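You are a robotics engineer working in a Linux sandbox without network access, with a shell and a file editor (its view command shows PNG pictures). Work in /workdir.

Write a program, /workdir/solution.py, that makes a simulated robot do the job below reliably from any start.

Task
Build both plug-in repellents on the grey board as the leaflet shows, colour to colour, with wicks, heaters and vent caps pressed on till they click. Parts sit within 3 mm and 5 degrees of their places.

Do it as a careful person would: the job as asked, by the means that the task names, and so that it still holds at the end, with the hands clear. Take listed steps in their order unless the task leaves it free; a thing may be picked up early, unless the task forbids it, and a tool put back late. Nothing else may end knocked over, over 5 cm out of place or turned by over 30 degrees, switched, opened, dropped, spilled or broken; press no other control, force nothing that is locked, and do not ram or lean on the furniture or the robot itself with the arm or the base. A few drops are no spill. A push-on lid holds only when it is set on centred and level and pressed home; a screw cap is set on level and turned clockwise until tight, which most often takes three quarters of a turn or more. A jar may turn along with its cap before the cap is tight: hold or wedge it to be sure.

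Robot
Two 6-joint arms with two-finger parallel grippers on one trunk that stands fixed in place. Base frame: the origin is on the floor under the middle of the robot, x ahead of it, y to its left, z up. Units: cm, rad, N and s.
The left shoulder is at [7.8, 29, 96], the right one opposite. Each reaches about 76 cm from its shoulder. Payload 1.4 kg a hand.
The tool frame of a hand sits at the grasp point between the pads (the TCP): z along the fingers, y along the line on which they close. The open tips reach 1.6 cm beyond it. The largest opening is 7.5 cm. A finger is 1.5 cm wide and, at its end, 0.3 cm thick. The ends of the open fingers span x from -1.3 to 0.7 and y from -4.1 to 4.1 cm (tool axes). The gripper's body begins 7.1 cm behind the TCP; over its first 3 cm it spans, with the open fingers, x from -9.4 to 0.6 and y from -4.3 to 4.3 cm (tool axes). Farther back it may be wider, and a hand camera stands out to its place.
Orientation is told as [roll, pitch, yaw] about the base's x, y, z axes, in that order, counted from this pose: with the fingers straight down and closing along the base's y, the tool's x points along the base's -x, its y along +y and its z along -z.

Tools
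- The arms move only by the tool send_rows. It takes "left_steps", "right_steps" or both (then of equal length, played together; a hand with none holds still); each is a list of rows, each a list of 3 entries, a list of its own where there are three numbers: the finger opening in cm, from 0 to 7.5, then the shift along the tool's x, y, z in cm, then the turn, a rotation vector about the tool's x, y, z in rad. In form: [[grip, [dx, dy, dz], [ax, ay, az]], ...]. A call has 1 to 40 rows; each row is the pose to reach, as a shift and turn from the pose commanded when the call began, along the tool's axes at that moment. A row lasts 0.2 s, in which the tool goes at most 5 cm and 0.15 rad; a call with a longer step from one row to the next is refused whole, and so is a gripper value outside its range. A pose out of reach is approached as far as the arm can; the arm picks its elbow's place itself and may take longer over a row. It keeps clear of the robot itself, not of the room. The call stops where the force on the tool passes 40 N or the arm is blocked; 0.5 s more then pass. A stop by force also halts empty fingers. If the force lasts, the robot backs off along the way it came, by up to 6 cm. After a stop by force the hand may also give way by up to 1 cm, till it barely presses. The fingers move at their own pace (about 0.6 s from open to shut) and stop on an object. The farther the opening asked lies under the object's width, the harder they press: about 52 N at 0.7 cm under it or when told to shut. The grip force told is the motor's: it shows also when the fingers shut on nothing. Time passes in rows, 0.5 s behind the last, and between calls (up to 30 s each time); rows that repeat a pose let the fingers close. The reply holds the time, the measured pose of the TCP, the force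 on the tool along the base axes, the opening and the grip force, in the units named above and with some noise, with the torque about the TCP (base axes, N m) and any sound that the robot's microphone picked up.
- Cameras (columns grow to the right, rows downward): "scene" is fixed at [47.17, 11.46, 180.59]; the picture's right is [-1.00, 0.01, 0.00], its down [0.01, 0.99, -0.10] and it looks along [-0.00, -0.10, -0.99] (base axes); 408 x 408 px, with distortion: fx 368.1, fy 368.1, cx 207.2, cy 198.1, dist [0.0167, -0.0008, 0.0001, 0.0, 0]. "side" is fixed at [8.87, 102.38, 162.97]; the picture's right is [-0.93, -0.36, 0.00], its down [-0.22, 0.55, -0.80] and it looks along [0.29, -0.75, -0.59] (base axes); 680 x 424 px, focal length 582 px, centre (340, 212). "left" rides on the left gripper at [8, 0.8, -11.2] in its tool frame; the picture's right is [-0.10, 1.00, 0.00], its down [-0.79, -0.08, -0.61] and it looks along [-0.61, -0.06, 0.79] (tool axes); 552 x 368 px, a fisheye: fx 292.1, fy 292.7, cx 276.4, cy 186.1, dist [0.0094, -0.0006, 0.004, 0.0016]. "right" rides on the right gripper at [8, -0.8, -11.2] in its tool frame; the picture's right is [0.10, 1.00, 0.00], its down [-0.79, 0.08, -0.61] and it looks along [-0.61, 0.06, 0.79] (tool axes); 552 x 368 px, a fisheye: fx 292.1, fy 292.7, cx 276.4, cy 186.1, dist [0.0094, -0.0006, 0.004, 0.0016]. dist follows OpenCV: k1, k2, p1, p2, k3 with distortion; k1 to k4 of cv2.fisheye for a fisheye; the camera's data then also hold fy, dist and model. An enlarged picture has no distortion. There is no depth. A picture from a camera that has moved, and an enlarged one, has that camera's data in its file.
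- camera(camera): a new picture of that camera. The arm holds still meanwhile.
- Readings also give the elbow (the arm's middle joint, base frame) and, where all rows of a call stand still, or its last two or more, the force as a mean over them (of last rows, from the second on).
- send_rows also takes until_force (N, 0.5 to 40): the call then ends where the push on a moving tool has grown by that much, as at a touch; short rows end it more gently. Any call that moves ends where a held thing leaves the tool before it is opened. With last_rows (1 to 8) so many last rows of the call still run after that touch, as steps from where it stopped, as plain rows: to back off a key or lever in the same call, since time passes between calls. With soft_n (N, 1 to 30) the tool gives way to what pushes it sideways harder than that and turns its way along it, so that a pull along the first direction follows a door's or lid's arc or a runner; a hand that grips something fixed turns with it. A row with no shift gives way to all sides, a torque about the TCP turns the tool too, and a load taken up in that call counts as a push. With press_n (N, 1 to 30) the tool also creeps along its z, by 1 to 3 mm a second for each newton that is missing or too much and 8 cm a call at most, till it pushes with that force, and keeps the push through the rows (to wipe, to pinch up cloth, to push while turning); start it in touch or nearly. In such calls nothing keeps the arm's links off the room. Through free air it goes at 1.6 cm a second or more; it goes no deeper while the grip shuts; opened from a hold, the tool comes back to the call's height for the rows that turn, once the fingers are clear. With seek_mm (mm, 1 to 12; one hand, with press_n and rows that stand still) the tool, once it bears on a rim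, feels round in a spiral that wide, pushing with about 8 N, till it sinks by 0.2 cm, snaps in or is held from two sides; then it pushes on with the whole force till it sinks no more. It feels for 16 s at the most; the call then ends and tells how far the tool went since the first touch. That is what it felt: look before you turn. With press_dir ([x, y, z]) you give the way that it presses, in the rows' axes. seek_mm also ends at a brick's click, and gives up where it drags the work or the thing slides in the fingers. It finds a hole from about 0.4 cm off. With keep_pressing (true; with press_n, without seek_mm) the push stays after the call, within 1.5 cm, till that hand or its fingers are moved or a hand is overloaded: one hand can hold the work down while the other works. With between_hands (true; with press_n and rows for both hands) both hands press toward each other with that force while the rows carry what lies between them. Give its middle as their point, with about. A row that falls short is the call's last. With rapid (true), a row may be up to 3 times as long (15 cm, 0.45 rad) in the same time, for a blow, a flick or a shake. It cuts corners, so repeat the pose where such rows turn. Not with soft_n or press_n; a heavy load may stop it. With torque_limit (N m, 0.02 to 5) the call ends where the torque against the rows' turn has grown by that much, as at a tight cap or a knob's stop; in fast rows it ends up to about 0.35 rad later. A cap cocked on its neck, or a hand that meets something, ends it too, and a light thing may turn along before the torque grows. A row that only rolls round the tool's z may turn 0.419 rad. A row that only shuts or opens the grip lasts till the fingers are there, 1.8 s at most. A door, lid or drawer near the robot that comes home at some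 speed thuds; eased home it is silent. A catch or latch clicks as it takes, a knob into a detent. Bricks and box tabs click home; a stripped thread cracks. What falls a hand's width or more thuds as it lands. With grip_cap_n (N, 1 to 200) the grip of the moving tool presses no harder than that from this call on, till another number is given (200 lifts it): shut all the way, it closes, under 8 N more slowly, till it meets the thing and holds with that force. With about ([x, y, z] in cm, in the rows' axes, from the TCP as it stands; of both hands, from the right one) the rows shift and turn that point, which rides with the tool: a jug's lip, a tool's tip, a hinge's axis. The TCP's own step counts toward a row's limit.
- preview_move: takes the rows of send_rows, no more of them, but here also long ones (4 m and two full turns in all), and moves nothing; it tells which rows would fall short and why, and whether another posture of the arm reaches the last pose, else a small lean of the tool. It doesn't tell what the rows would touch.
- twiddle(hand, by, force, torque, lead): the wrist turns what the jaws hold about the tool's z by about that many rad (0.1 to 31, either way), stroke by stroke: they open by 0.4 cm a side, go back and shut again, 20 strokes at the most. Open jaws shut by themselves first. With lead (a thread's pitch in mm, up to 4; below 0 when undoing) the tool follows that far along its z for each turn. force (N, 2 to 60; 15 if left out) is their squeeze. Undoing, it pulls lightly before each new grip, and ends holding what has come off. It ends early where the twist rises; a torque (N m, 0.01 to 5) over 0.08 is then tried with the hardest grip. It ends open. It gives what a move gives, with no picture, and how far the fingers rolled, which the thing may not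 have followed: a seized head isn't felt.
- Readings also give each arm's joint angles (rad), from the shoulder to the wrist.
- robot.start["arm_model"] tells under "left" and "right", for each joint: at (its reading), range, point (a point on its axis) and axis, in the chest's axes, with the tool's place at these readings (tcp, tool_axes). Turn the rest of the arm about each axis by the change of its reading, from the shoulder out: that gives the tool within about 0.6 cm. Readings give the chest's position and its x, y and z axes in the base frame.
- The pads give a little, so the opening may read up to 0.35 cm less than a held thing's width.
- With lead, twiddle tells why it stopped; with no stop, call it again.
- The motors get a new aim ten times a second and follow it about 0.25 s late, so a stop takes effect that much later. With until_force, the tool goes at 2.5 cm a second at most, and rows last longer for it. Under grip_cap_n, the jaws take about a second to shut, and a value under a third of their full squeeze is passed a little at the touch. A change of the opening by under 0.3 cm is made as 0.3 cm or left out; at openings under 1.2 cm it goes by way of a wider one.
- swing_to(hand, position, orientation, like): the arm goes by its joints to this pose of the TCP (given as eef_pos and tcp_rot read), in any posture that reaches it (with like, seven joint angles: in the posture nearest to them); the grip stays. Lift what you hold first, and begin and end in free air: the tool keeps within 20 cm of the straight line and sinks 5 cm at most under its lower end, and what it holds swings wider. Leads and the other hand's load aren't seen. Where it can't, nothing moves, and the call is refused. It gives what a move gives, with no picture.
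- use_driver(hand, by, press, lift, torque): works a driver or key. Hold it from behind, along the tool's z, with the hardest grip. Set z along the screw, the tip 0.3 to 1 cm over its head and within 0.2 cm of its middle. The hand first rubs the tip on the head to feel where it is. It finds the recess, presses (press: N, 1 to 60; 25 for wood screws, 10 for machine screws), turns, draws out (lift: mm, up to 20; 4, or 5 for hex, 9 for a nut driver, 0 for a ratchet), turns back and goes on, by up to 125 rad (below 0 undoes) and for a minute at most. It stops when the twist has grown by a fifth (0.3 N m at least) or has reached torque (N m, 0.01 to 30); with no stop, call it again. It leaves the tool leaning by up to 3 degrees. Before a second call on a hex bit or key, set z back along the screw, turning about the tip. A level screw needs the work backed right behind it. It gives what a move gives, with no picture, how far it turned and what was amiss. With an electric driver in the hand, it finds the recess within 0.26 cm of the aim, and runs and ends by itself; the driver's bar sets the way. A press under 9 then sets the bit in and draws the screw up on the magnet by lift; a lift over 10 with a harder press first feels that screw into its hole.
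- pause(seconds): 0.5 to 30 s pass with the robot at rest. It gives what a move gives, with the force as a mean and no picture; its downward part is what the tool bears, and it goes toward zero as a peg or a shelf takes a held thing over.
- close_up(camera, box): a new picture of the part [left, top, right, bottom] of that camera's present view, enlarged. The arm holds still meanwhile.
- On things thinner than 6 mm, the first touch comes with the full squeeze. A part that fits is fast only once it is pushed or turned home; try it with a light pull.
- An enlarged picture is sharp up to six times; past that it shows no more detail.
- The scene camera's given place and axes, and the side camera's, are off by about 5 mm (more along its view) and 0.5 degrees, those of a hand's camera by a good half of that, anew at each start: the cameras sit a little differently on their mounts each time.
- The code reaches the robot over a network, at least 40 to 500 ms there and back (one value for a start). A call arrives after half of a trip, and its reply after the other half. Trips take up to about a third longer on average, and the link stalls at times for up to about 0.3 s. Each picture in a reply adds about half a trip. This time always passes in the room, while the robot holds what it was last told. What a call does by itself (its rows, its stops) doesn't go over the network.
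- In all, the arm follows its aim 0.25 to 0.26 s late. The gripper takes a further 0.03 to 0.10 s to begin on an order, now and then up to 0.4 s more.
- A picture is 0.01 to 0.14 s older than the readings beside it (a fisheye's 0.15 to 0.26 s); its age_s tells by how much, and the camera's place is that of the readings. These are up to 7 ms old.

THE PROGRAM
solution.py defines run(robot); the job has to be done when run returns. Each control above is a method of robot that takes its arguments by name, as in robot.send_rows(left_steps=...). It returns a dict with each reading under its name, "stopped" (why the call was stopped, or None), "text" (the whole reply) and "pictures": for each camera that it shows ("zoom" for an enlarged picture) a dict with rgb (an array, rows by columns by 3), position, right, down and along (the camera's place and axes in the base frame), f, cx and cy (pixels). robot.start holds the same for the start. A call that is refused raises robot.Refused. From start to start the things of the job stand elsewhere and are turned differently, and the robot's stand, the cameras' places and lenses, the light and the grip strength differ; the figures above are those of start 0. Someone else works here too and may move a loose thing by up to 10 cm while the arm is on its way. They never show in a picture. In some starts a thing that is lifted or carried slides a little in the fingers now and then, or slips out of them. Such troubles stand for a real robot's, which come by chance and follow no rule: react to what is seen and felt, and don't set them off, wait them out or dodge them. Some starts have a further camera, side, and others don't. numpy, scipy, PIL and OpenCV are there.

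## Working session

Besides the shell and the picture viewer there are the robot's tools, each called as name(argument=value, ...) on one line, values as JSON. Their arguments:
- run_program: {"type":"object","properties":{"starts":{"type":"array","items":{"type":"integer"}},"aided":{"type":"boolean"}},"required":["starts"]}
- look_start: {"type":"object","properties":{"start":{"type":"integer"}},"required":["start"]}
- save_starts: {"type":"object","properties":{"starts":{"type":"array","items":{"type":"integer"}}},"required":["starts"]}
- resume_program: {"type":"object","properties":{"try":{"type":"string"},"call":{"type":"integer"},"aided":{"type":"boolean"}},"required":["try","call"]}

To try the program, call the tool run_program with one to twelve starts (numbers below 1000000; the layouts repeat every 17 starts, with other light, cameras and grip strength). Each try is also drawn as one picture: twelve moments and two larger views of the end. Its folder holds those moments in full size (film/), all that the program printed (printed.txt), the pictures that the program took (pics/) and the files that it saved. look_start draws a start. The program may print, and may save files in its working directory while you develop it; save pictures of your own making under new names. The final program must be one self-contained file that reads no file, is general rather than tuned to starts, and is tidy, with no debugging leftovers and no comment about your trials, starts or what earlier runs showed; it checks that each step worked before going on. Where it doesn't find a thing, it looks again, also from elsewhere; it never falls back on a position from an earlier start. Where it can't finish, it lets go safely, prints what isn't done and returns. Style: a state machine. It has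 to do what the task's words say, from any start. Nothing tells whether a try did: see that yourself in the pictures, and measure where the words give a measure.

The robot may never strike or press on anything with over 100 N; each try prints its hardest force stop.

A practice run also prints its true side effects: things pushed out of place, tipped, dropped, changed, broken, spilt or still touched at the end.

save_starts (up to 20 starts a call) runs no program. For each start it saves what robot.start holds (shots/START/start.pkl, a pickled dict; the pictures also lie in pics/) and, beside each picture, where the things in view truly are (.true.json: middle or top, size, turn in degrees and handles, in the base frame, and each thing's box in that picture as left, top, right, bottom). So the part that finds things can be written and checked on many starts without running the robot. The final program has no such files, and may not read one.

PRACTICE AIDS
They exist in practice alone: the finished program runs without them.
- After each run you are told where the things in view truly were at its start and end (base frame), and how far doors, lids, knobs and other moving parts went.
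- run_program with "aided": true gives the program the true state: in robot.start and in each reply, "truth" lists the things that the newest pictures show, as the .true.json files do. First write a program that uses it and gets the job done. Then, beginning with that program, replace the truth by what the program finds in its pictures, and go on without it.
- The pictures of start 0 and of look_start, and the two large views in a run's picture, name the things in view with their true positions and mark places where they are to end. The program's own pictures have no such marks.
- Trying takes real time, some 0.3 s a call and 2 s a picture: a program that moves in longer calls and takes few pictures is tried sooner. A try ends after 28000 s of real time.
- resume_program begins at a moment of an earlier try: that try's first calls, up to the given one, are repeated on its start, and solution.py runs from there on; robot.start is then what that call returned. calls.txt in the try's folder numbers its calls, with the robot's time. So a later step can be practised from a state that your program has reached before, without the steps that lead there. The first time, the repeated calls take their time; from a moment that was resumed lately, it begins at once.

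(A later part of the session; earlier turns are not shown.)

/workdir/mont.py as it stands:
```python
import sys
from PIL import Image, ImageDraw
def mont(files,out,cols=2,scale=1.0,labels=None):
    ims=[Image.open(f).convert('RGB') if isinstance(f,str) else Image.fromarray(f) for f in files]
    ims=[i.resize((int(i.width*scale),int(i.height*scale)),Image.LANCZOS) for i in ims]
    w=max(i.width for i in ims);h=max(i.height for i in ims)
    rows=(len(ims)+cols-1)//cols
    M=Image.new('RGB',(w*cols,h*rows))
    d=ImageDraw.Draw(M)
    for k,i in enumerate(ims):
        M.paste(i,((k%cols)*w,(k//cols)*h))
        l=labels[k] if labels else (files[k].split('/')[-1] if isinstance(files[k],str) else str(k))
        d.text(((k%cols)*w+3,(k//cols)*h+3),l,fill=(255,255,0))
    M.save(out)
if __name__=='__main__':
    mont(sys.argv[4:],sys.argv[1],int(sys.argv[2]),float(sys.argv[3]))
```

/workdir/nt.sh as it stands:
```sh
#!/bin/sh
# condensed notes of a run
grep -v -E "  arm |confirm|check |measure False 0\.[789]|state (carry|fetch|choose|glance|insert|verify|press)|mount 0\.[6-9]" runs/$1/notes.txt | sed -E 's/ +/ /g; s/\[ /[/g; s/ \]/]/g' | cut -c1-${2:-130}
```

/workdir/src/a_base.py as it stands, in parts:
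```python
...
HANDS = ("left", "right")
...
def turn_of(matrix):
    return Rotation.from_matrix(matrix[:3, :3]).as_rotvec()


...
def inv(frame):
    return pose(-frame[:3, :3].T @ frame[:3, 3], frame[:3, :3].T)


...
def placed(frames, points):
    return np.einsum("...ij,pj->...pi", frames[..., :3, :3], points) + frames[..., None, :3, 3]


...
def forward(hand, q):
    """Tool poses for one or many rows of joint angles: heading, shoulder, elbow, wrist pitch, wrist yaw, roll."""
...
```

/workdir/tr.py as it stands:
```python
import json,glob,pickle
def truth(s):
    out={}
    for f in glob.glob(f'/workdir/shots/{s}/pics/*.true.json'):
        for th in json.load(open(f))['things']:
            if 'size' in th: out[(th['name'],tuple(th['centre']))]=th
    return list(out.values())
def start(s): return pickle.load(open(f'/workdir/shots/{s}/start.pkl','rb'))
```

```bash
cd /workdir && ls runs/021_start42/fit1[0-3]*; grep -E "^\[(10[5-9]|110|11[5-9]|12[5-9]|13[01]) " runs/021_start42/log.txt | cut -c1-220; python3 mont.py v/m.png 3 0.9 runs/021_start42/fit106* runs/021_start42/fit116* runs/021_start42/fit126*
```

```text
runs/021_start42/fit103_040_board.jpg
runs/021_start42/fit103_041_wick.jpg
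runs/021_start42/fit103_042_wick.jpg
runs/021_start42/fit106_043_wick.jpg
runs/021_start42/fit106_044_wick.jpg
runs/021_start42/fit116_045_wick.jpg
runs/021_start42/fit116_046_wick.jpg
runs/021_start42/fit126_047_wick.jpg
runs/021_start42/fit126_048_wick.jpg
[105 178.3] l n6 g1.7 [-7.63  5.61  8.69] [ 0.33  0.15 -0.13] {} -> [60.22 13.7  81.93] q[0.21 1.07 0.   0.88 0.77 1.44 0.63] F[-2.2  0.5 -0.3] gap 1.8 0.0 {}
[107 181.0] l n4 g1.7 [ 1.22 -0.06  4.6 ] [ 0.   -0.    0.02] {} -> [60.81 12.16 77.49] q[0.23 1.18 0.   0.85 0.69 1.44 0.62] F[-2.8  1.1  0.4] gap 1.8 0.1 {}
[108 182.3] l n3 g1.7 [0.28 0.02 0.98] [-0.01 -0.01 -0.01] {'until_force': 15} -> [60.95 11.91 76.68] q[0.24 1.2  0.   0.85 0.67 1.45 0.63] F[ 0.7 -1.2  0. ] gap 1.8 0.0 {}
[109 183.8] l n1 g0.0 [0. 0. 0.] [ 0.  0. -0.] {'grip_cap_n': 30} -> [60.81 11.9  76.25] q[0.24 1.2  0.   0.87 0.65 1.46 0.64] F[ 0.3  -0.17 -0.09] gap 0.03 0.0 {}
[110 184.9] l n1 g1.7 [0. 0. 0.] [ 0. -0. -0.] {} -> [61.11 11.84 76.65] q[0.24 1.21 0.   0.84 0.67 1.46 0.64] F[-1.41  0.26  0.01] gap 1.74 0.1 {}
[115 202.1] l n27 g1.7 [ 47.59 -54.36   6.2 ] [0.74 0.4  1.01] {} -> [60.19 13.47 81.7 ] q[0.22 1.08 0.   0.87 0.77 1.46 0.62] F[-2.5 -0.4  0.6] gap 1.74 0.1 {}
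[117 204.8] l n4 g1.7 [ 1.27 -0.2   4.56] [ 0.01 -0.05 -0.01] {} -> [60.77 11.92 77.48] q[0.25 1.13 0.   0.97 0.58 1.49 0.67] F[-1.2  0.3  0.9] gap 1.74 0.1 {}
[118 206.1] l n3 g1.7 [0.4  0.07 1.14] [-0.01 -0.    0.01] {'until_force': 15} -> [60.86 11.61 76.23] q[0.25 1.16 0.   0.96 0.56 1.49 0.67] F[-2.6  1.1 -0.9] gap 1.74 0.0 {}
[119 207.4] l n1 g0.0 [0. 0. 0.] [-0.  0.  0.] {'grip_cap_n': 30} -> [60.98 11.6  76.18] q[0.26 1.16 0.   0.96 0.56 1.5  0.67] F[ 0.24  0.06 -0.03] gap 0.0 0.0 {}
[125 225.7] l n27 g1.7 [ 47.73 -54.13   6.27] [0.77 0.36 1.01] {} -> [60.01 13.51 81.51] q[0.23 1.02 0.   1.01 0.66 1.48 0.62] F[-3.1  1.   0.3] gap 1.71 0.0 {}
[127 228.4] l n4 g1.7 [ 1.4  -0.3   4.49] [ 0.   -0.   -0.02] {} -> [60.7  11.84 77.28] q[0.25 1.14 0.   0.96 0.59 1.49 0.67] F[-3.   0.1 -0.1] gap 1.71 0.1 {}
[128 229.7] l n3 g1.7 [0.29 0.   1.06] [-0.   -0.01 -0.  ] {'until_force': 15} -> [60.96 11.46 76.39] q[0.26 1.15 0.   0.96 0.56 1.49 0.68] F[-0.3  0.6  1. ] gap 1.71 0.1 {}
[129 231.0] l n1 g0.0 [0. 0. 0.] [ 0. -0.  0.] {'grip_cap_n': 30} -> [60.97 11.47 76.14] q[0.26 1.16 0.   0.95 0.56 1.5  0.68] F[ 0.21 -0.22  0.  ] gap 0.03 0.1 {}
[130 232.2] l n1 g1.7 [0. 0. 0.] [ 0. -0. -0.] {} -> [61.09 11.47 76.28] q[0.26 1.16 0.   0.95 0.56 1.5  0.68] F[-1.32  0.4   0.35] gap 1.71 0.1 {}
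[131 233.4] l n3 g1.7 [-1.12  0.05 -3.31] [ 0. -0. -0.] {} -> [60.67 12.53 79.28] q[0.24 1.08 0.   0.99 0.61 1.5  0.68] F[ 2.3 -1.  -0.3] gap 1.71 0.0 {}
```

View /workdir/v/m.png

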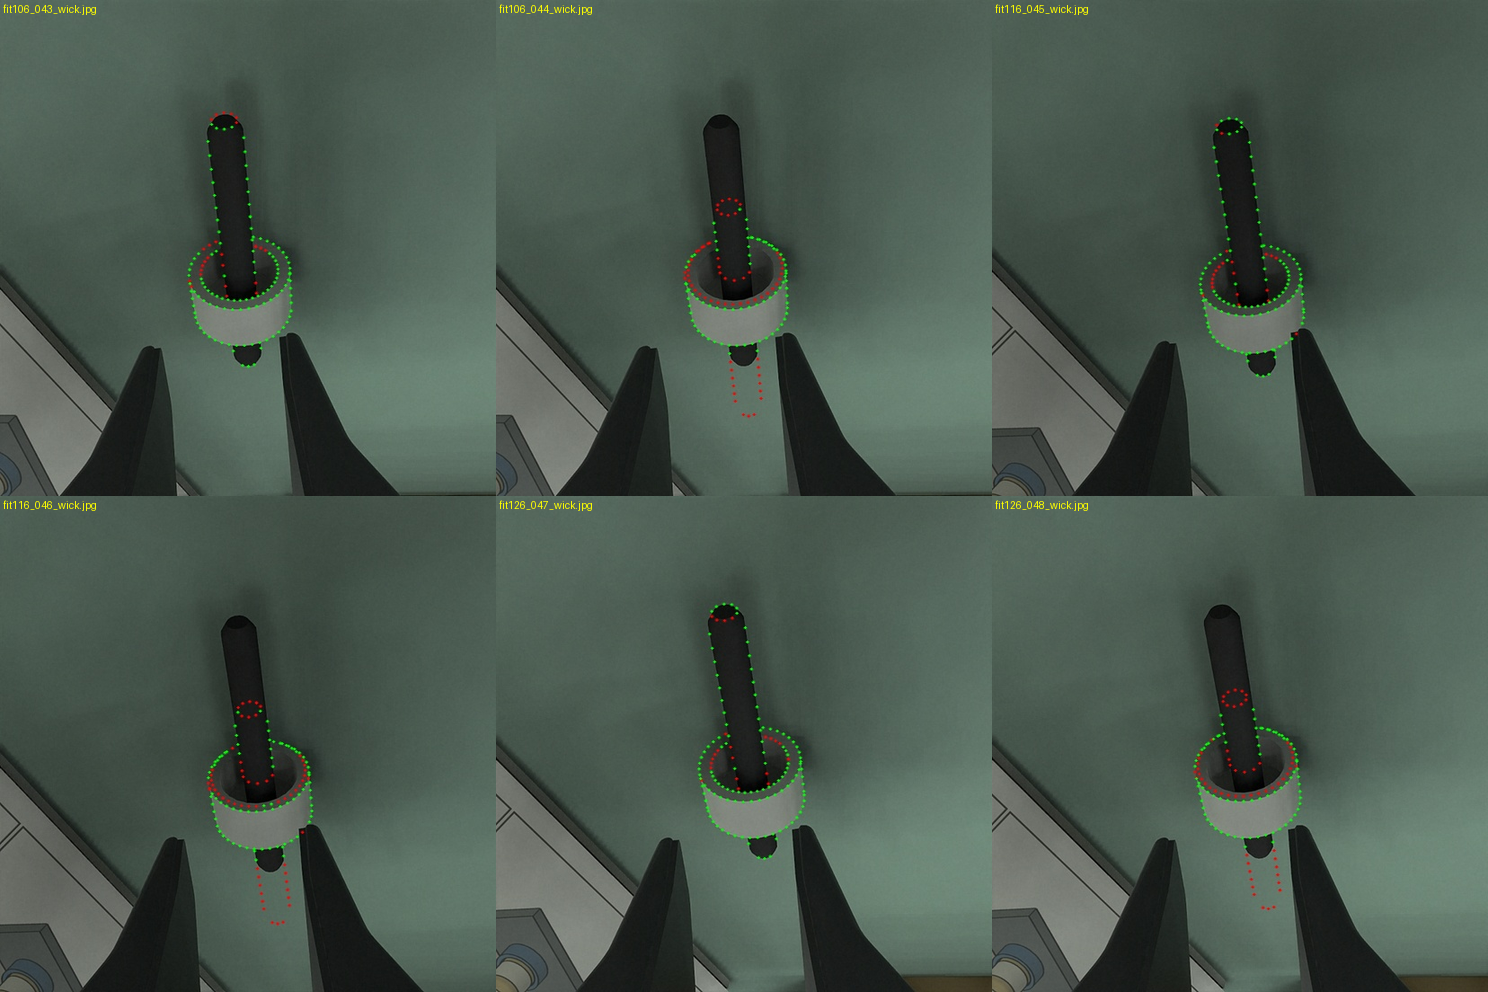

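View /workdir/runs/021_start42/film.png

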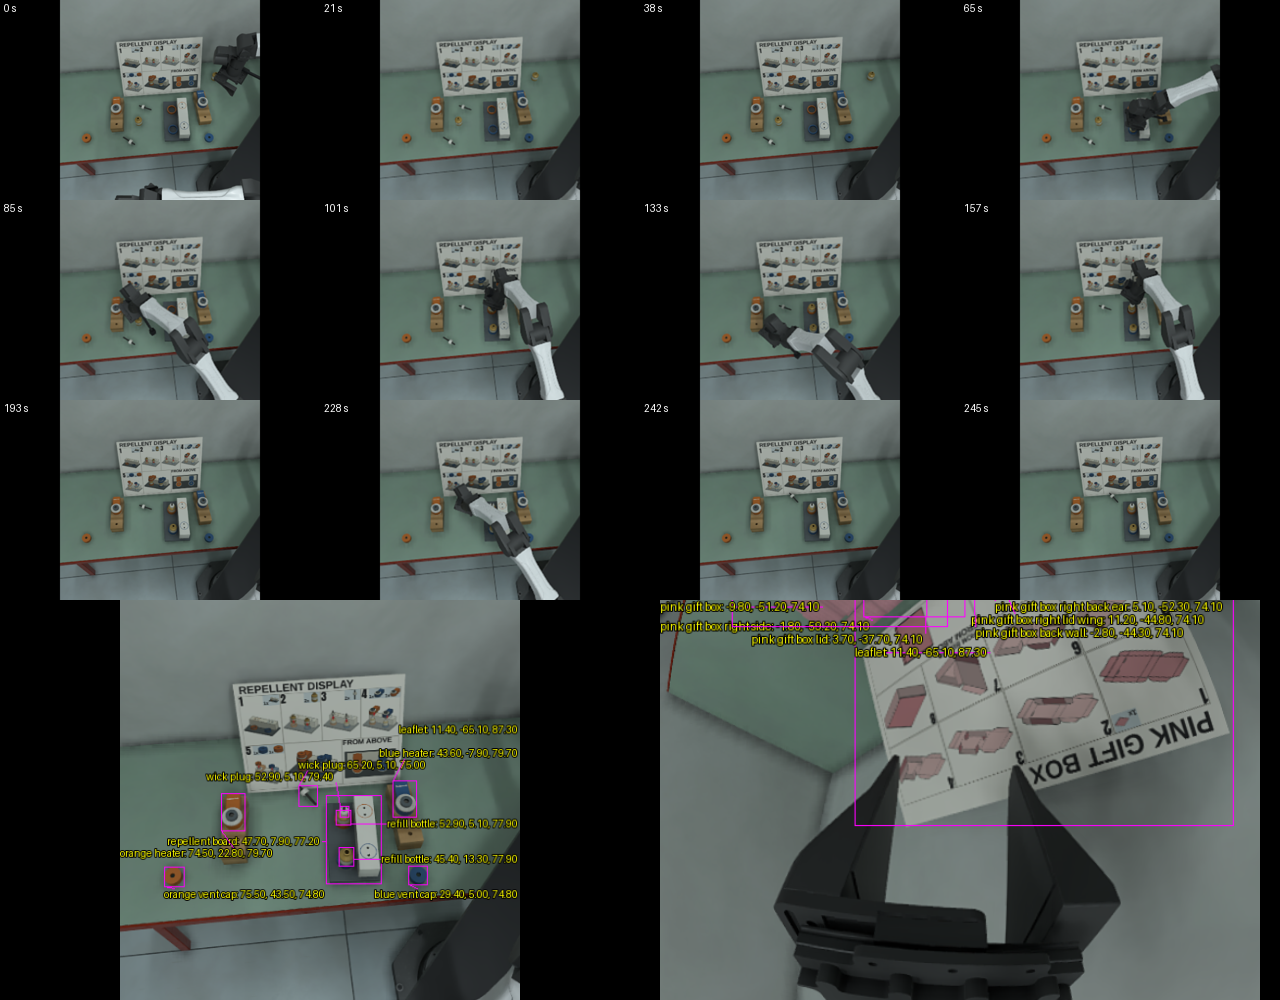

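```bash
cd /workdir && ./nt.sh 021_start27 150 | sed -n '1,130p' | grep -v -E "state (recover|survey)|mount"
```

```text
[14 9s 122] choose ('bottle', 'orange') [57.49 27.61 76.7] [1.3, 0.6, 2.6, 2.2] ('left', 3.5, True)
[17 28s 166] sight bottle [0.84] [-1.2 0.28 0.46] [-1.1 -1.34 0.01]
[20 30s 178] sight bottle [0.76] [0.16 0.2 -0.13] [-0.12 -0.41 -0.01]
[22 33s 192] down None [0.07 -0.03 -0.05] [-0.4 0. 0.1]
[23 34s 202] gripped 3.39 28.5 [-0.03 -0.11 0.12]
[26 40s 250] sight board [0.91] [-0.42 -0.01 -0.62] [-0.06 2.76 1.42]
[26 40s 250] held [-0.11 0.01 0.29] [-0.11 0.74 0.06]
[26 40s 250] align [0.09 0.14 7.03] 0.18
[28 42s 274] sight board [0.87] [0.04 0.2 0.01] [-0.01 0.04 0.31]
[28 42s 274] held [-0. -0. 0.05] [-0.06 0.98 0.07]
[28 42s 274] align [0.07 -0.15 1.91] 0.27
[30 44s 289] sight board [0.84] [-0. 0.02 -0.01] [-0.01 0.01 -0.01]
[30 44s 289] held [-0.01 0.01 0.01] [-0.08 0.06 0.06]
[30 44s 289] align [0.07 -0.07 1.9] 0.11
[31 47s 311] lowered True [0.01 0.06 -0.02] [-1.5 -0.4 2.2]
[34 49s 329] sight board [0.88] [0.03 -0.11 0.15] [-0.01 -0.01 -0.06]
[34 49s 329] seated [-0.14 -0.02 -0.01] [-1.54 -0.29 0.] 0.14
[35 49s 333] choose ('bottle', 'blue') [44.13 -31.29 76.7] [2.6] ('right', 3.5, True)
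[39 61s 391] sight bottle [0.8] [-0.91 0.86 1.17] [1.55 -4.55 0.03]
[42 63s 403] sight bottle [0.67] [-0.07 0.16 0.14] [0.39 0.12 0.01]
[44 66s 416] down None [0. 0.07 -0.12] [-1.4 0.2 0.8]
[45 67s 426] gripped 3.39 29.4 [-0.03 0.06 0.13]
[48 73s 483] sight board [0.72] [-0.45 1.31 0.62] [1.85 2.71 -1.41]
[48 73s 483] held [-0.01 -0.04 0.08] [0.15 0.16 -0.14]
[48 73s 483] align [1.19 -0.73 6.87] 1.39
[50 76s 513] sight board [0.63] [-0.03 0.11 -0.12] [-0.33 0.25 0.21]
[50 76s 514] held [0.05 -0.01 -0.02] [0.1 1.09 -0.21]
[50 76s 514] align [-0.01 -0.6 1.71] 0.6
[52 79s 541] sight board [0.63] [-0.18 0.16 0.12] [-0.04 0.03 0.17]
[52 79s 541] held [0. -0. -0.01] [0.03 0.03 -0.08]
[52 79s 541] align [0.15 -0.15 1.78] 0.22
[53 82s 563] lowered True [-0.14 -0.04 0.97] [-0.4 -0.8 -0.4]
[54 100s 734] sought [-0.07 -0.23 -0.24] [-1.37 -3.24 7.58] None
[58 102s 757] sight board [0.61] [-0.02 -0.06 0.08] [-0.2 -0.1 -0.06]
[58 102s 758] measure False 0.67
[59 102s 766] measure True 0.63
[59 102s 766] seated [-0.01 -0.07 0.09] [-0.1 -1.23 0.] 0.19
[60 102s 784] choose ('wick', 'blue') [34.95 -20.3 75.15] [7.6, 1.7, 9.1, 1.6] ('right', 2.3, True)
[63 124s 880] sight wick [0.86, 0.73] [0.56 -1.95 -1.78] [-3.65 -0.5 -0.98]
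[65 125s 890] sight wick [0.86] [0.07 -0.15 -0.01] [-0.25 -0.04 -0.15]
[67 128s 901] down None [-0.07 0.06 -0.07] [0.9 -0.2 0.2]
[68 130s 911] gripped 2.22 31.1 [-0.11 -0.03 0.11]
[71 136s 967] sight board [0.49] [-0.63 2.01 2.54] [6.68 -0.28 -0.18]
[71 136s 967] TROUBLE the board is not where it was
[73 144s 1019] HEARD thud
[73 144s 1019] TROUBLE the wick slipped in the fingers
[78 150s 1069] choose ('wick', 'blue') [18.56 -14.11 75.15] [6.5, 1.8, 6.5, 1.7] ('right', 2.3, True)
[80 162s 1108] sight wick [0.76, 0.71] [-0.39 0.66 -0.04] [0.48 0.47 -0.73]
[84 165s 1122] down None [0.6 -0.42 5.5] [-0.3 -0.1 0.4]
[84 165s 1122] TROUBLE the fingers don't get down to the wick
[88 172s 1160] choose ('wick', 'blue') [18.56 -14.11 75.15] [6.5, 1.8, 6.5, 1.7] ('right', 2.3, True)
[90 182s 1199] sight wick [0.78, 0.74] [0. 0.21 0.08] [0.26 0.25 -0.44]
[92 183s 1206] sight wick [0.77] [0.01 -0.06 -0.02] [-0.47 -0.47 -0.11]
[96 187s 1220] down None [0.83 -0.13 5.92] [-0.3 0.5 0.2]
[96 187s 1220] TROUBLE the fingers don't get down to the wick
[100 193s 1256] choose ('wick', 'blue') [18.56 -14.11 75.15] [6.6, 1.8, 6.5, 1.7] ('right', 2.3, True)
[102 203s 1297] sight wick [0.78, 0.76] [-0.02 0.02 -0.04] [0.58 0.59 -0.69]
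[104 204s 1305] sight wick [0.76] [0.13 -0.02 0.08] [-0.5 -0.5 -0.33]
[106 205s 1312] sight wick [0.78] [-0.05 -0.01 -0.06] [0.17 0.17 0.3]
[111 209s 1330] down None [0.71 -0.04 6.3] [-0.4 -0.2 -0.3]
[111 209s 1330] TROUBLE the fingers don't get down to the wick
[115 216s 1365] choose ('wick', 'blue') [18.56 -14.11 75.15] [6.6, 1.8, 6.5, 1.7] ('right', 2.3, True)
[117 226s 1399] sight wick [0.77, 0.74] [-0.06 0.04 0.06] [0.09 0.09 -0.67]
[119 227s 1406] sight wick [0.77] [0. -0.01 0.] [-0.26 -0.25 0.06]
[121 228s 1412] sight wick [0.76] [-0. 0.01 -0.] [0.07 0.07 0.]
[126 232s 1431] down None [0.75 0.45 6.18] [0. -0.9 0.3]
[126 232s 1431] TROUBLE the fingers don't get down to the wick
[130 239s 1469] choose ('wick', 'blue') [18.56 -14.11 75.15] [6.6, 1.8, 6.5, 1.7] ('right', 2.3, True)
[132 250s 1508] sight wick [0.78, 0.75] [0.01 -0.04 0.01] [0.15 0.15 -0.82]
[136 253s 1523] down None [0.76 0.11 5.82] [-0.9 0.2 0.5]
[136 253s 1523] TROUBLE the fingers don't get down to the wick
[140 260s 1558] choose ('wick', 'blue') [18.56 -14.11 75.15] [6.6, 1.8, 6.5, 1.7] ('right', 2.3, True)
[142 270s 1599] sight wick [0.78, 0.76] [-0.02 0.08 0.01] [0.07 0.07 -0.59]
[144 271s 1605] sight wick [0.78] [0. -0.02 -0.] [-0.26 -0.25 0.07]
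[146 272s 1613] sight wick [0.77] [0.05 -0.06 -0.02] [-0.11 -0.1 -0.16]
[151 276s 1631] down None [0.81 0.29 6.11] [0.2 -0.5 0.3]
[151 276s 1631] TROUBLE the fingers don't get down to the wick
[155 283s 1663] state finish
```

View /workdir/runs/021_start27/film.png

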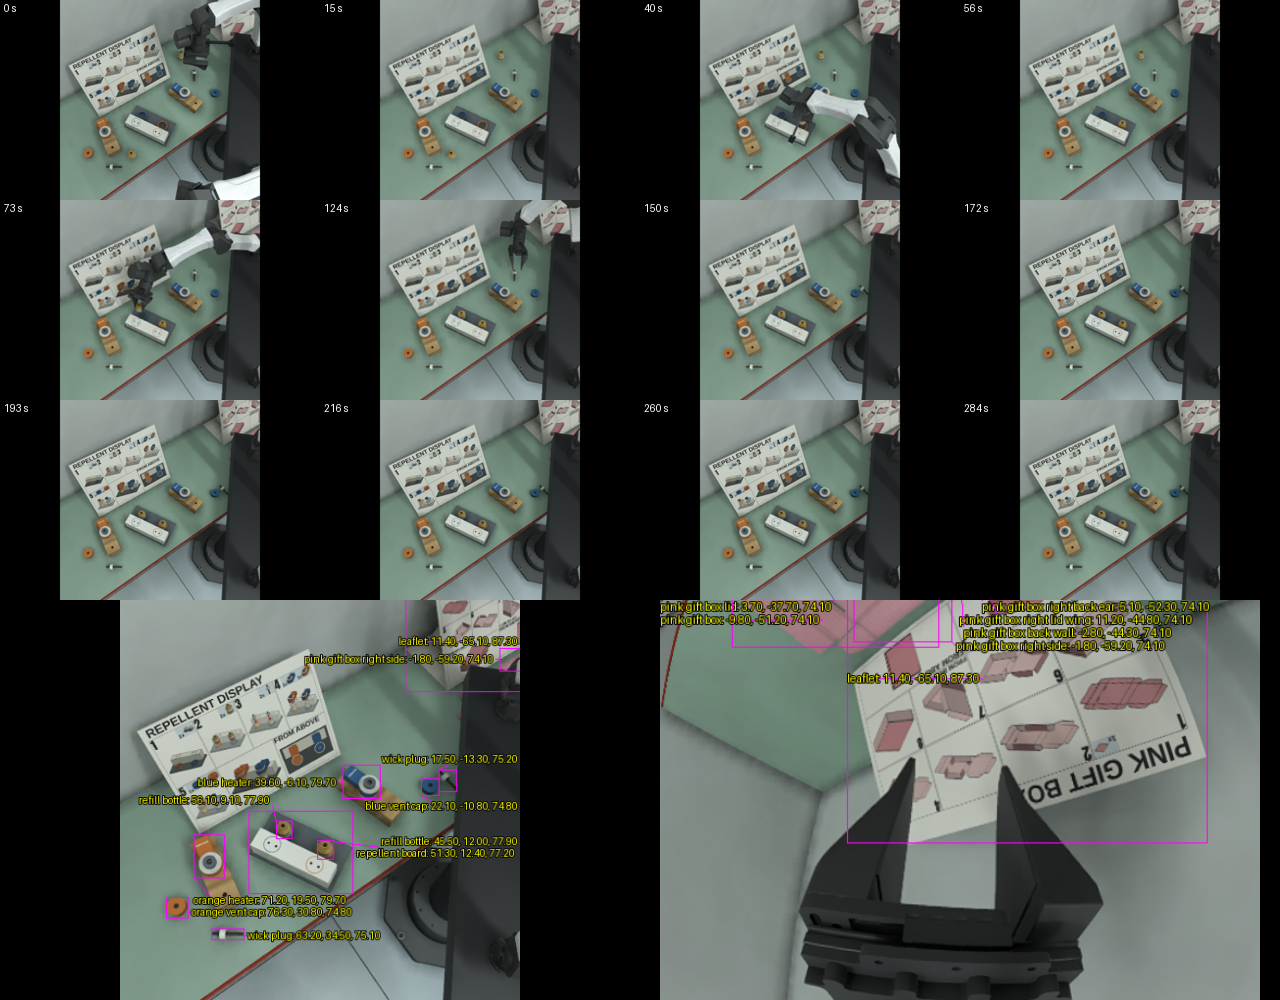

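```bash
cd /workdir && grep -E "^\[(6[89]|7[0-9]|8[0-5]) " runs/021_start27/log.txt | cut -c1-520; grep -E "^\[(7[0-9]) " runs/021_start27/notes.txt | cut -c1-200; ls runs/021_start27/fit0[5-8]*; python3 mont.py v/m.png 3 1.0 runs/021_start27/fit052*board* runs/021_start27/fit058*board* runs/021_start27/fit071* runs/021_start27/fit080*wick.jpg
```

```text
[68 129.5] r n1 g0.0 [0. 0. 0.] [-0.  0. -0.] {'grip_cap_n': 30} -> [ 33.9  -21.34  75.75] q[-0.08  0.58  0.    2.28  0.34  1.13  1.37] F[-0.53  0.02  0.63] gap 2.22 31.1 {}
[69 131.1] r n5 g0.0 [ 2.33  0.18 -4.98] [-0. -0.  0.] {} -> [ 33.83 -21.33  81.15] q[-0.08  0.39  0.    2.25  0.55  1.13  1.37] F[ 0.4  0.3 -1.5] gap 2.22 30.5 {}
[70 136.2] r n22 g0.0 [27.25 24.24  7.09] [-0.6  -1.14 -1.75] {} -> [54.94  8.7  87.07] q[ 0.78  0.85  0.    1.45 -0.24  2.07  0.24] F[-0.2  0.   0.5] gap 2.22 30.1 {}
[72 138.6] r n3 g0.0 [-3.18 -0.06 -1.45] [-0.  0.  0.] {} -> [55.04  8.76 90.39] q[ 0.78  0.8   0.    1.4  -0.14  2.07  0.24] F[-0.4 -0.1 -0.5] gap 2.22 30.6 {}
[73 143.7] r n19 g0.0 [ 21.46 -22.45 -24.82] [0.22 1.52 0.63] {} -> [ 31.98 -20.11  89.49] q[0.17 0.47 0.   1.7  1.26 1.37 0.5 ] F[-0.9 -0.1  0.3] gap 0.0 6.5 {'stopped': 'stopped in row 17 (right hand): the held thing left the tool; the commanded pose is now the measured one', 'heard': 'thud', 'stopped in row 17 (right hand)': 'the held thing left the tool; the commanded pose is now the measured one'}
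[74 144.8] r n3 g0.0 [ 1.19  0.01 -3.29] [0. 0. 0.] {} -> [ 31.93 -20.16  92.9 ] q[0.17 0.43 0.   1.62 1.38 1.37 0.5 ] F[-0.6 -0.2 -0.1] gap 0.0 6.2 {}
[75 150.0] r n23 g0.0 [ 18.42 -38.33 -13.02] [ 0.13 -0.77  1.24] {} -> [  5.93 -52.1  110.21] q[-1.57 -0.38  0.    1.66  1.35  1.57 -0.  ] F[ 0.4  0.9 -0.4] gap 0.0 6.2 {}
[79 161.8] r n27 g4.1 [46.67 12.75  6.78] [-0.    1.02 -0.81] {} -> [ 18.85 -14.65  81.5 ] q[0.29 0.3  0.   2.47 0.63 1.08 1.  ] F[-0.8  0.3  0.1] gap 4.08 0.1 {}
[81 163.0] r n4 g4.1 [-1.73 -0.2   4.49] [-0.01  0.02  0.02] {} -> [ 18.74 -14.57  81.36] q[0.29 0.3  0.   2.48 0.62 1.08 1.01] F[ 0.4 -0.5  1. ] gap 4.08 0.1 {'right hand out of reach, approached as far as the arm can': "row 1 (row 1: the arm would meet the robot's body; short by 1.1 cm and 0.017 rad)"}
[82 163.8] r n12 g4.1 [-2.32 -0.26  5.13] [-0.01  0.02  0.02] {'until_force': 15} -> [ 18.75 -14.56  81.36] q[0.29 0.3  0.   2.48 0.62 1.08 1.01] F[-0.3  0.   0.9] gap 4.08 0.0 {'right hand out of reach, approached as far as the arm can': "row 1 (row 1: the arm would meet the robot's body; short by 0.5 cm and 0.0 rad)"}
[83 164.6] r n12 g4.1 [-2.32 -0.27  5.13] [-0.01  0.02  0.02] {'until_force': 15} -> [ 18.75 -14.58  81.27] q[0.29 0.31 0.   2.48 0.62 1.08 1.01] F[ 0.5 -0.2 -1.1] gap 4.08 0.1 {'right hand out of reach, approached as far as the arm can': "row 1 (row 1: the arm would meet the robot's body; short by 0.4 cm and 0.0 rad)"}
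[84 165.3] r n12 g4.1 [-2.26 -0.25  5.06] [-0.01  0.02  0.02] {'until_force': 15} -> [ 18.75 -14.58  81.27] q[0.29 0.31 0.   2.48 0.62 1.08 1.01] F[-0.3 -0.1  0.4] gap 4.08 0.1 {'right hand out of reach, approached as far as the arm can': "row 1 (row 1: the arm would meet the robot's body; short by 0.5 cm and 0.0 rad)"}
[85 166.1] r n3 g4.1 [ 1.83  0.06 -2.98] [ 0. -0. -0.] {} -> [ 18.76 -14.58  81.27] q[0.29 0.31 0.   2.48 0.62 1.08 1.01] F[-0.1  0.1  0. ] gap 4.08 0.0 {'right hand out of reach, approached as far as the arm can': "row 1 (row 1: the arm would meet the robot's body; short by 1.1 cm and 0.0 rad)"}
[70 136s 962] state insert
[71 136s 967] sight board [0.49] [-0.63  2.01  2.54] [ 6.68 -0.28 -0.18]
[71 136s 967] TROUBLE the board is not where it was
[71 136s 967] state recover
[72 139s 986] state carry
[73 144s 1019]   HEARD thud
[73 144s 1019] TROUBLE the wick slipped in the fingers
[73 144s 1019] state recover
[74 145s 1025] state survey
[77 150s 1053] confirm board 0.73 0.8 [52.37 11.85 77.2 ]
[77 150s 1053] check board 0.67 [0.   0.02 0.  ]
[77 150s 1053] check block 0.79 [0. 0. 0.]
[77 150s 1053] check block 0.77 [0. 0. 0.]
[77 150s 1053] check heater 0.8 [0. 0. 0.]
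[77 150s 1053] check heater 0.8 [0. 0. 0.]
[77 150s 1053] check cap 0.85 [0. 0. 0.]
[77 150s 1053] check cap 0.92 [0. 0. 0.]
[77 150s 1053] check wick 0.86 [0. 0. 0.]
[77 150s 1053] check wick 0.26 gone
[78 150s 1066] confirm wick 0.87 0.79 [ 18.56 -14.11  75.15]
[78 150s 1066] state choose
[78 150s 1069] choose ('wick', 'blue') [ 18.56 -14.11  75.15] [6.5, 1.8, 6.5, 1.7] ('right', 2.3, True)
[78 150s 1069] state fetch
runs/021_start27/fit050_015_board.jpg
runs/021_start27/fit050_016_bottle.jpg
runs/021_start27/fit052_017_board.jpg
runs/021_start27/fit052_018_bottle.jpg
runs/021_start27/fit058_019_board.jpg
runs/021_start27/fit058_020_bottle.jpg
runs/021_start27/fit059_021_bottle.jpg
runs/021_start27/fit063_022_wick.jpg
runs/021_start27/fit063_023_wick.jpg
runs/021_start27/fit065_024_wick.jpg
runs/021_start27/fit071_025_board.jpg
runs/021_start27/fit080_026_wick.jpg
runs/021_start27/fit080_027_wick.jpg
```

View /workdir/v/m.png

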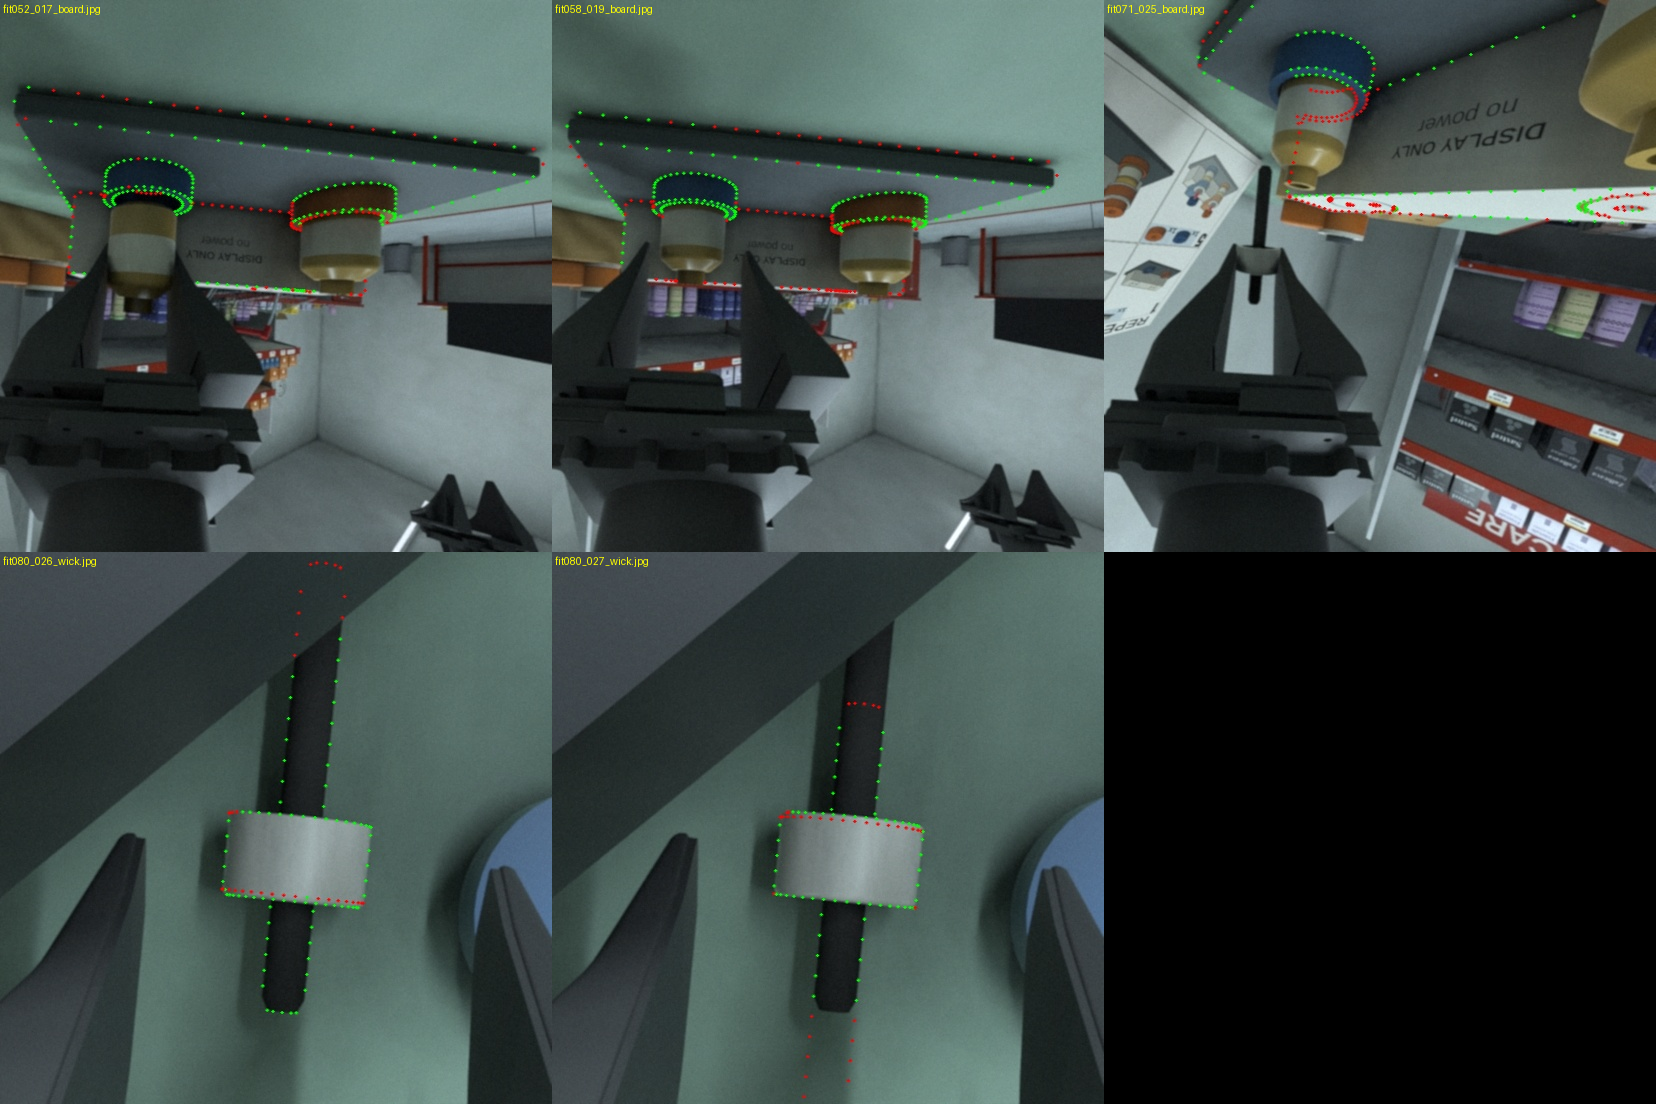

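```bash
cd /workdir && grep -h " arm " runs/021_start27/notes.txt | head -12; cat dv.py; cat > e1.py <<'E'
from dv import *
import re,glob
def data(folder):
    rows=[]; prev=None
    for l in open(folder+'/notes.txt'):
        if ' sight ' in l: prev=l.split(' sight ')[1].split()[0]
        if '  arm ' in l and ' q ' in l:
            v=[np.array(x.split(),float) for x in re.findall(r'\[([^\]]*)\]',l)[1:]]
            rows.append((l.split(' arm ')[1].split()[0],v[0],np.radians(v[1]),v[2],prev))
    return rows
def jac(hand,q):
    T=forward(hand,q); Ts=forward(hand,q+1e-4*np.eye(6))
    return np.array([np.r_[(t-T)[:3,3],turn_of(t@inv(T))] for t in Ts]).T/1e-4,T
if __name__=='__main__':
  for f in sorted(glob.glob('runs/01[6-9]*')+glob.glob('runs/02[01]*')):
    D=data(f)
    for h in HANDS:
        R=[r for r in D if r[0]==h]
        R=[r for i,r in enumerate(R) if i+1==len(R) or np.abs(R[i+1][3]-r[3]).max()>0.25]
        if len(R)<4: continue
        A=[];b=[]
        W=np.r_[[1/0.3]*3,[1/0.012]*3]
        for _,s,t,q,_ in R:
            J,T=jac(h,q); A.append(W[:,None]*np.c_[J,np.eye(6)[:,:3],np.r_[np.zeros((3,3)),T[:3,:3]]]); b.append(W*np.r_[s,t])
        A=np.vstack(A);b=np.concatenate(b); prior=np.r_[[1/0.04]*6,[1/0.8]*3,[1/0.01]*3]
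        x=np.linalg.solve(A.T@A+np.diag(prior**2),A.T@b); res=((A@x-b).reshape(-1,6)/W); raw=b.reshape(-1,6)/W
        print(f[5:],h[0],len(R),'dq',np.degrees(x[:6]).round(1),'w',x[6:9].round(1),'rms',res[:,:3].std(0).round(2),np.degrees(res[:,3:].std(0)).round(1),'raw sd',raw[:,:3].std(0).round(2),np.degrees(raw[:,3:].std(0)).round(1))
E
python3 e1.py
```

```text
[17 28s 166]   arm left [ 1.34 -0.4  -0.48] [ 1.1   1.34 -0.  ] q [-0.05  0.9   1.1   0.81 -0.01 -0.04]
[20 30s 178]   arm left [ 1.21 -0.61 -0.35] [ 1.22  1.76 -0.  ] q [-0.04  0.85  1.25  0.7  -0.   -0.04]
[26 40s 250]   arm left [ 1.21 -0.47 -0.  ] [ 1.3  -1.02 -1.39] q [-0.39  0.6   1.51  0.89  0.32  1.26]
[28 42s 274]   arm left [ 1.16 -0.64 -0.02] [ 1.31 -1.06 -1.69] q [-0.38  0.72  1.53  0.8   0.35  1.27]
[30 44s 289]   arm left [ 1.17 -0.66 -0.01] [ 1.32 -1.07 -1.68] q [-0.37  0.72  1.52  0.81  0.37  1.28]
[34 49s 329]   arm left [ 1.13 -0.56 -0.15] [ 1.33 -1.05 -1.62] q [-0.37  0.69  1.5   0.87  0.38  1.29]
[39 61s 391]   arm right [ 1.3  -0.73 -1.19] [-1.56  4.55 -0.  ] q [-0.05  0.19  2.53 -0.43 -0.04 -0.03]
[42 63s 403]   arm right [ 1.36 -0.85 -1.33] [-1.94  4.43 -0.02] q [-0.03  0.18  2.65 -0.61 -0.05 -0.02]
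[48 73s 483]   arm right [ 1.55 -1.77 -1.54] [-3.84  1.7   1.27] q [ 0.56  1.03  0.94  0.38 -0.51 -0.53]
[50 76s 513]   arm right [ 1.55 -1.91 -1.43] [-3.51  1.45  1.06] q [ 0.57  1.11  1.    0.27 -0.55 -0.5 ]
[52 79s 541]   arm right [ 1.72 -2.09 -1.54] [-3.46  1.43  0.89] q [ 0.57  1.11  1.    0.24 -0.56 -0.48]
[58 102s 757]   arm right [ 1.75 -2.04 -1.65] [-3.26  1.52  0.96] q [ 0.56  1.06  1.12  0.17 -0.58 -0.48]
import sys,pickle,time,glob,os
for f in sorted(glob.glob('/workdir/src/*.py')): exec(compile(open(f).read(),f,'exec'))
from mont import mont
def note(*a): pass
def keep(*a): pass
import tr
np.set_printoptions(precision=3,suppress=True,linewidth=170)
def draw(view,bodies,others=(),k=1,img=None,col=(0,255,0)):
    im=np.ascontiguousarray(view.rgb.clip(0,255).astype(np.uint8)) if img is None else img
    if img is None and k!=1: im=cv2.resize(im,None,fx=k,fy=k,interpolation=cv2.INTER_CUBIC)
    for s,T in bodies:
        e=Edges(view,s,T,others)
        if not len(e): continue
        o,f=find_edges(view,e,3)
        for p,oo,ff in zip(e.pixels,o,f):
            c=col if (abs(oo)<1.5 and ff>0.3) else (255,0,0)
            cv2.circle(im,tuple((((p+0.5)*k-0.5)*16).astype(int)),14,c,-1,cv2.LINE_AA,4)
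    return im
def yawp(x,y,z,deg): return pose((x,y,z),turn(Z*np.radians(deg)))
def from_truth(ths):
    out=[]
    for t in ths:
        n=t['name']; x,y,z=t['centre']; P=yawp(x,y,74,t.get('yaw',0)); c='orange' if 'orange' in n else 'blue'
        if n=='repellent board': out.append(Thing(BOARD,P))
        elif n=='parts block': out.append(Thing(BLOCK,P))
        elif n=='refill bottle': out.append(Thing(BOTTLE,P))
        elif n=='wick plug': out.append(Thing(WICK,P@spin(Z*np.pi)@WICK.rests[0]))
        elif 'heater' in n: out.append(Thing(HEATER[c],P@pose((0,-2.2,4.7))))
        elif 'vent cap' in n: out.append(Thing(CAP[c],P))
        elif n=='leaflet' and y>-40: out.append(Thing(LEAFLET,P@pose((0,-9.65,0))@LEAFLET.rests[0]))
    return out
017_start4 l 12 dq [-0.2  0.1  0.3  2.4 -1.1 -2.4] w [ 0.6 -0.5 -0. ] rms [0.12 0.11 0.09] [0.2 0.2 0.8] raw sd [0.26 0.29 0.19] [0.8 0.9 0.8]
017_start4 r 13 dq [ 0.   0.1  0.4 -2.2 -2.1 -0.1] w [-0.8 -1.6  0.2] rms [0.12 0.14 0.19] [0.2 0.3 0.4] raw sd [0.2  0.16 0.37] [0.3 0.5 0.5]
017_start6 l 18 dq [-0.1  0.4 -0.3 -0.5 -1.1 -3. ] w [-1.1  0.1  0.2] rms [0.05 0.1  0.07] [0.4 0.2 0.8] raw sd [0.13 0.16 0.11] [0.6 0.7 0.8]
017_start6 r 5 dq [ 0.6  0.   0.1 -1.   0.8 -0.3] w [-1.  -0.2  0.1] rms [0.18 0.13 0.2 ] [0.4 0.1 0.4] raw sd [0.37 0.1  0.19] [0.1 0.1 0.1]Traceback (most recent call last):
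  File "/workdir/e1.py", line 16, in <module>
    D=data(f)
  File "/workdir/e1.py", line 5, in data
    for l in open(folder+'/notes.txt'):
             ~~~~^^^^^^^^^^^^^^^^^^^^^
FileNotFoundError: [Errno 2] No such file or directory: 'runs/018_start4/notes.txt'
```

```bash
cd /workdir && cat > e2.py <<'E'
from e1 import *
sets=[]
for f in sorted(glob.glob('runs/01[6-9]*')+glob.glob('runs/02[01]*')):
    if not os.path.exists(f+'/notes.txt'): continue
    D=data(f)
    for h in HANDS:
        R=[r for r in D if r[0]==h]
        R=[r for i,r in enumerate(R) if i+1==len(R) or np.abs(R[i+1][3]-r[3]).max()>0.25]
        if len(R)>=3: sets.append((f[5:],h,R))
def grav(h,q):
    P=lambda q: placed(forward(h,q),np.array([[-3.0,0,-11]]))[...,0,2]
    return (P(q+1e-4*np.eye(6))-P(q))/1e-4/10
def rows(h,R):
    A=[];G=[];b=[]
    for _,s,t,q,_ in R:
        J,T=jac(h,q); g=grav(h,q)
        A.append(np.c_[J,np.eye(6)[:,:3],np.r_[np.zeros((3,3)),T[:3,:3]]]); G.append(np.c_[J*g,J*np.tanh(g*8)]); b.append(np.r_[s,t])
    return np.array(A),np.array(G),np.array(b)
W=np.r_[[1/0.3]*3,1/0.01,1/0.01,1/0.025]
data_=[rows(h,R) for _,h,R in sets]
for pr in ([0.008]*3+[0.035]*3+[0.8]*3+[0.008]*3,):
  prior=1/np.array(pr)
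  n=len(sets); AA=[];bb=[]
  for i,(A,G,b) in enumerate(data_):
      M=np.zeros((len(A)*6,12*n+12)); M[:,12*i:12*i+12]=(A*W[:,None]).reshape(-1,12); M[:,-12:]=(G*W[:,None]).reshape(-1,12); AA.append(M); bb.append((b*W).ravel())
  M=np.vstack(AA); y=np.concatenate(bb); x=np.linalg.solve(M.T@M+np.diag(np.r_[np.tile(prior,n),[20]*12]**2),M.T@y); c=x[-12:]
  print('common',np.degrees(c).round(2))
  for i,(f,h,R) in enumerate(sets): print(f,h[0],len(R),np.degrees(x[12*i:12*i+6]).round(1),x[12*i+6:12*i+9].round(1),np.degrees(x[12*i+9:12*i+12]).round(1))
  for usec in (0,1):
    E0=[];E1=[]
    for (f,h,R),(A,G,b) in zip(sets,data_):
        r=b-usec*G@c
        for k in range(1,len(R)):
            a=(A[:k]*W[:,None]).reshape(-1,12); xx=np.linalg.solve(a.T@a+np.diag(prior**2),a.T@(r[:k]*W).ravel())
            E1.append(r[k]-A[k]@xx); E0.append(b[k]-b[k-1])
    for name,E in (('last',E0),('model',E1)):
        E=np.array(E); p=np.linalg.norm(E[:,:3],axis=1); a=np.degrees(np.linalg.norm(E[:,3:5],axis=1))
        print(usec,name,len(E),'pos',np.percentile(p,[50,80,95,100]).round(2),'tilt',np.percentile(a,[50,80,95,100]).round(1))
E
python3 e2.py
```

```text
common [-0.   -0.16 -0.03 -0.04  0.79  0.29 -0.    0.5   0.13 -0.14 -0.28  2.19]
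017_start4 l 12 [-0.1 -0.1  0.1  2.5 -1.1 -2.2] [ 0.5 -0.5 -0. ] [-0.1  0.  -0.1]
017_start4 r 13 [-0.  -0.1  0.1 -2.  -2.  -0. ] [-0.8 -1.5  0.1] [ 0.2  0.  -0.1]
017_start6 l 18 [-0.1 -0.1 -0.  -0.6 -1.1 -2.8] [-1.1 -0.   0.2] [-0.2 -0.2 -0. ]
017_start6 r 5 [ 0.4 -0.1  0.  -1.2  0.8 -0.7] [-1.2 -0.   0.2] [ 0.1 -0.1 -0. ]
019_start17 l 21 [-0.  -0.2 -0.1  1.4 -1.1 -1. ] [-0.  -0.7 -0.2] [0.3 0.2 0. ]
019_start17 r 9 [-0.1 -0.1  0.1  1.  -0.4  1.5] [-0.1 -0.7  0.1] [-0.1 -0.   0. ]
020_start20 l 24 [ 0.6 -0.1  0.2  1.5  2.2 -1.2] [-0.2 -0.1  0. ] [-0.4 -0.   0.1]
020_start20 r 5 [0.3 0.4 0.1 4.8 0.2 1.6] [ 1.3 -0.8  0. ] [-0.1  0.3  0. ]
020_start22 l 11 [ 0.3  0.1 -0.2  2.3  0.8  0.7] [ 1.2  0.2 -0.1] [0.  0.4 0.1]
020_start22 r 11 [-0.3  0.1  0.  -0.4 -1.8 -2.8] [ 0.3 -0.5  0.1] [ 0.  -0.1 -0.1]
021_start26 l 12 [-0.7 -0.5 -0.   0.5 -1.   2.2] [-0.7  0.1 -0.2] [-0.5  0.1  0.3]
021_start26 r 12 [ 0.6  0.3 -0.3  3.6  0.9 -2.9] [ 0.3 -0.2 -0. ] [ 0.8 -0.3 -0.3]
021_start27 r 4 [-0.5  0.2  0.   3.2  0.1 -2.3] [ 2.3 -0.5 -0.1] [-0.2  0.4 -0.2]
021_start42 l 6 [-0.3  0.1 -0.  -1.9 -1.4 -0.8] [ 0.4  0.8 -0.2] [ 0.2  0.1 -0.2]
0 last 149 pos [0.52 0.93 2.04 2.96] tilt [1.  2.  3.5 9.9]
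0 model 149 pos [0.3  0.52 0.81 2.42] tilt [0.4 1.  1.9 4.4]
1 last 149 pos [0.52 0.93 2.04 2.96] tilt [1.  2.  3.5 9.9]
1 model 149 pos [0.27 0.48 0.8  2.34] tilt [0.4 0.9 1.9 4.8]
```

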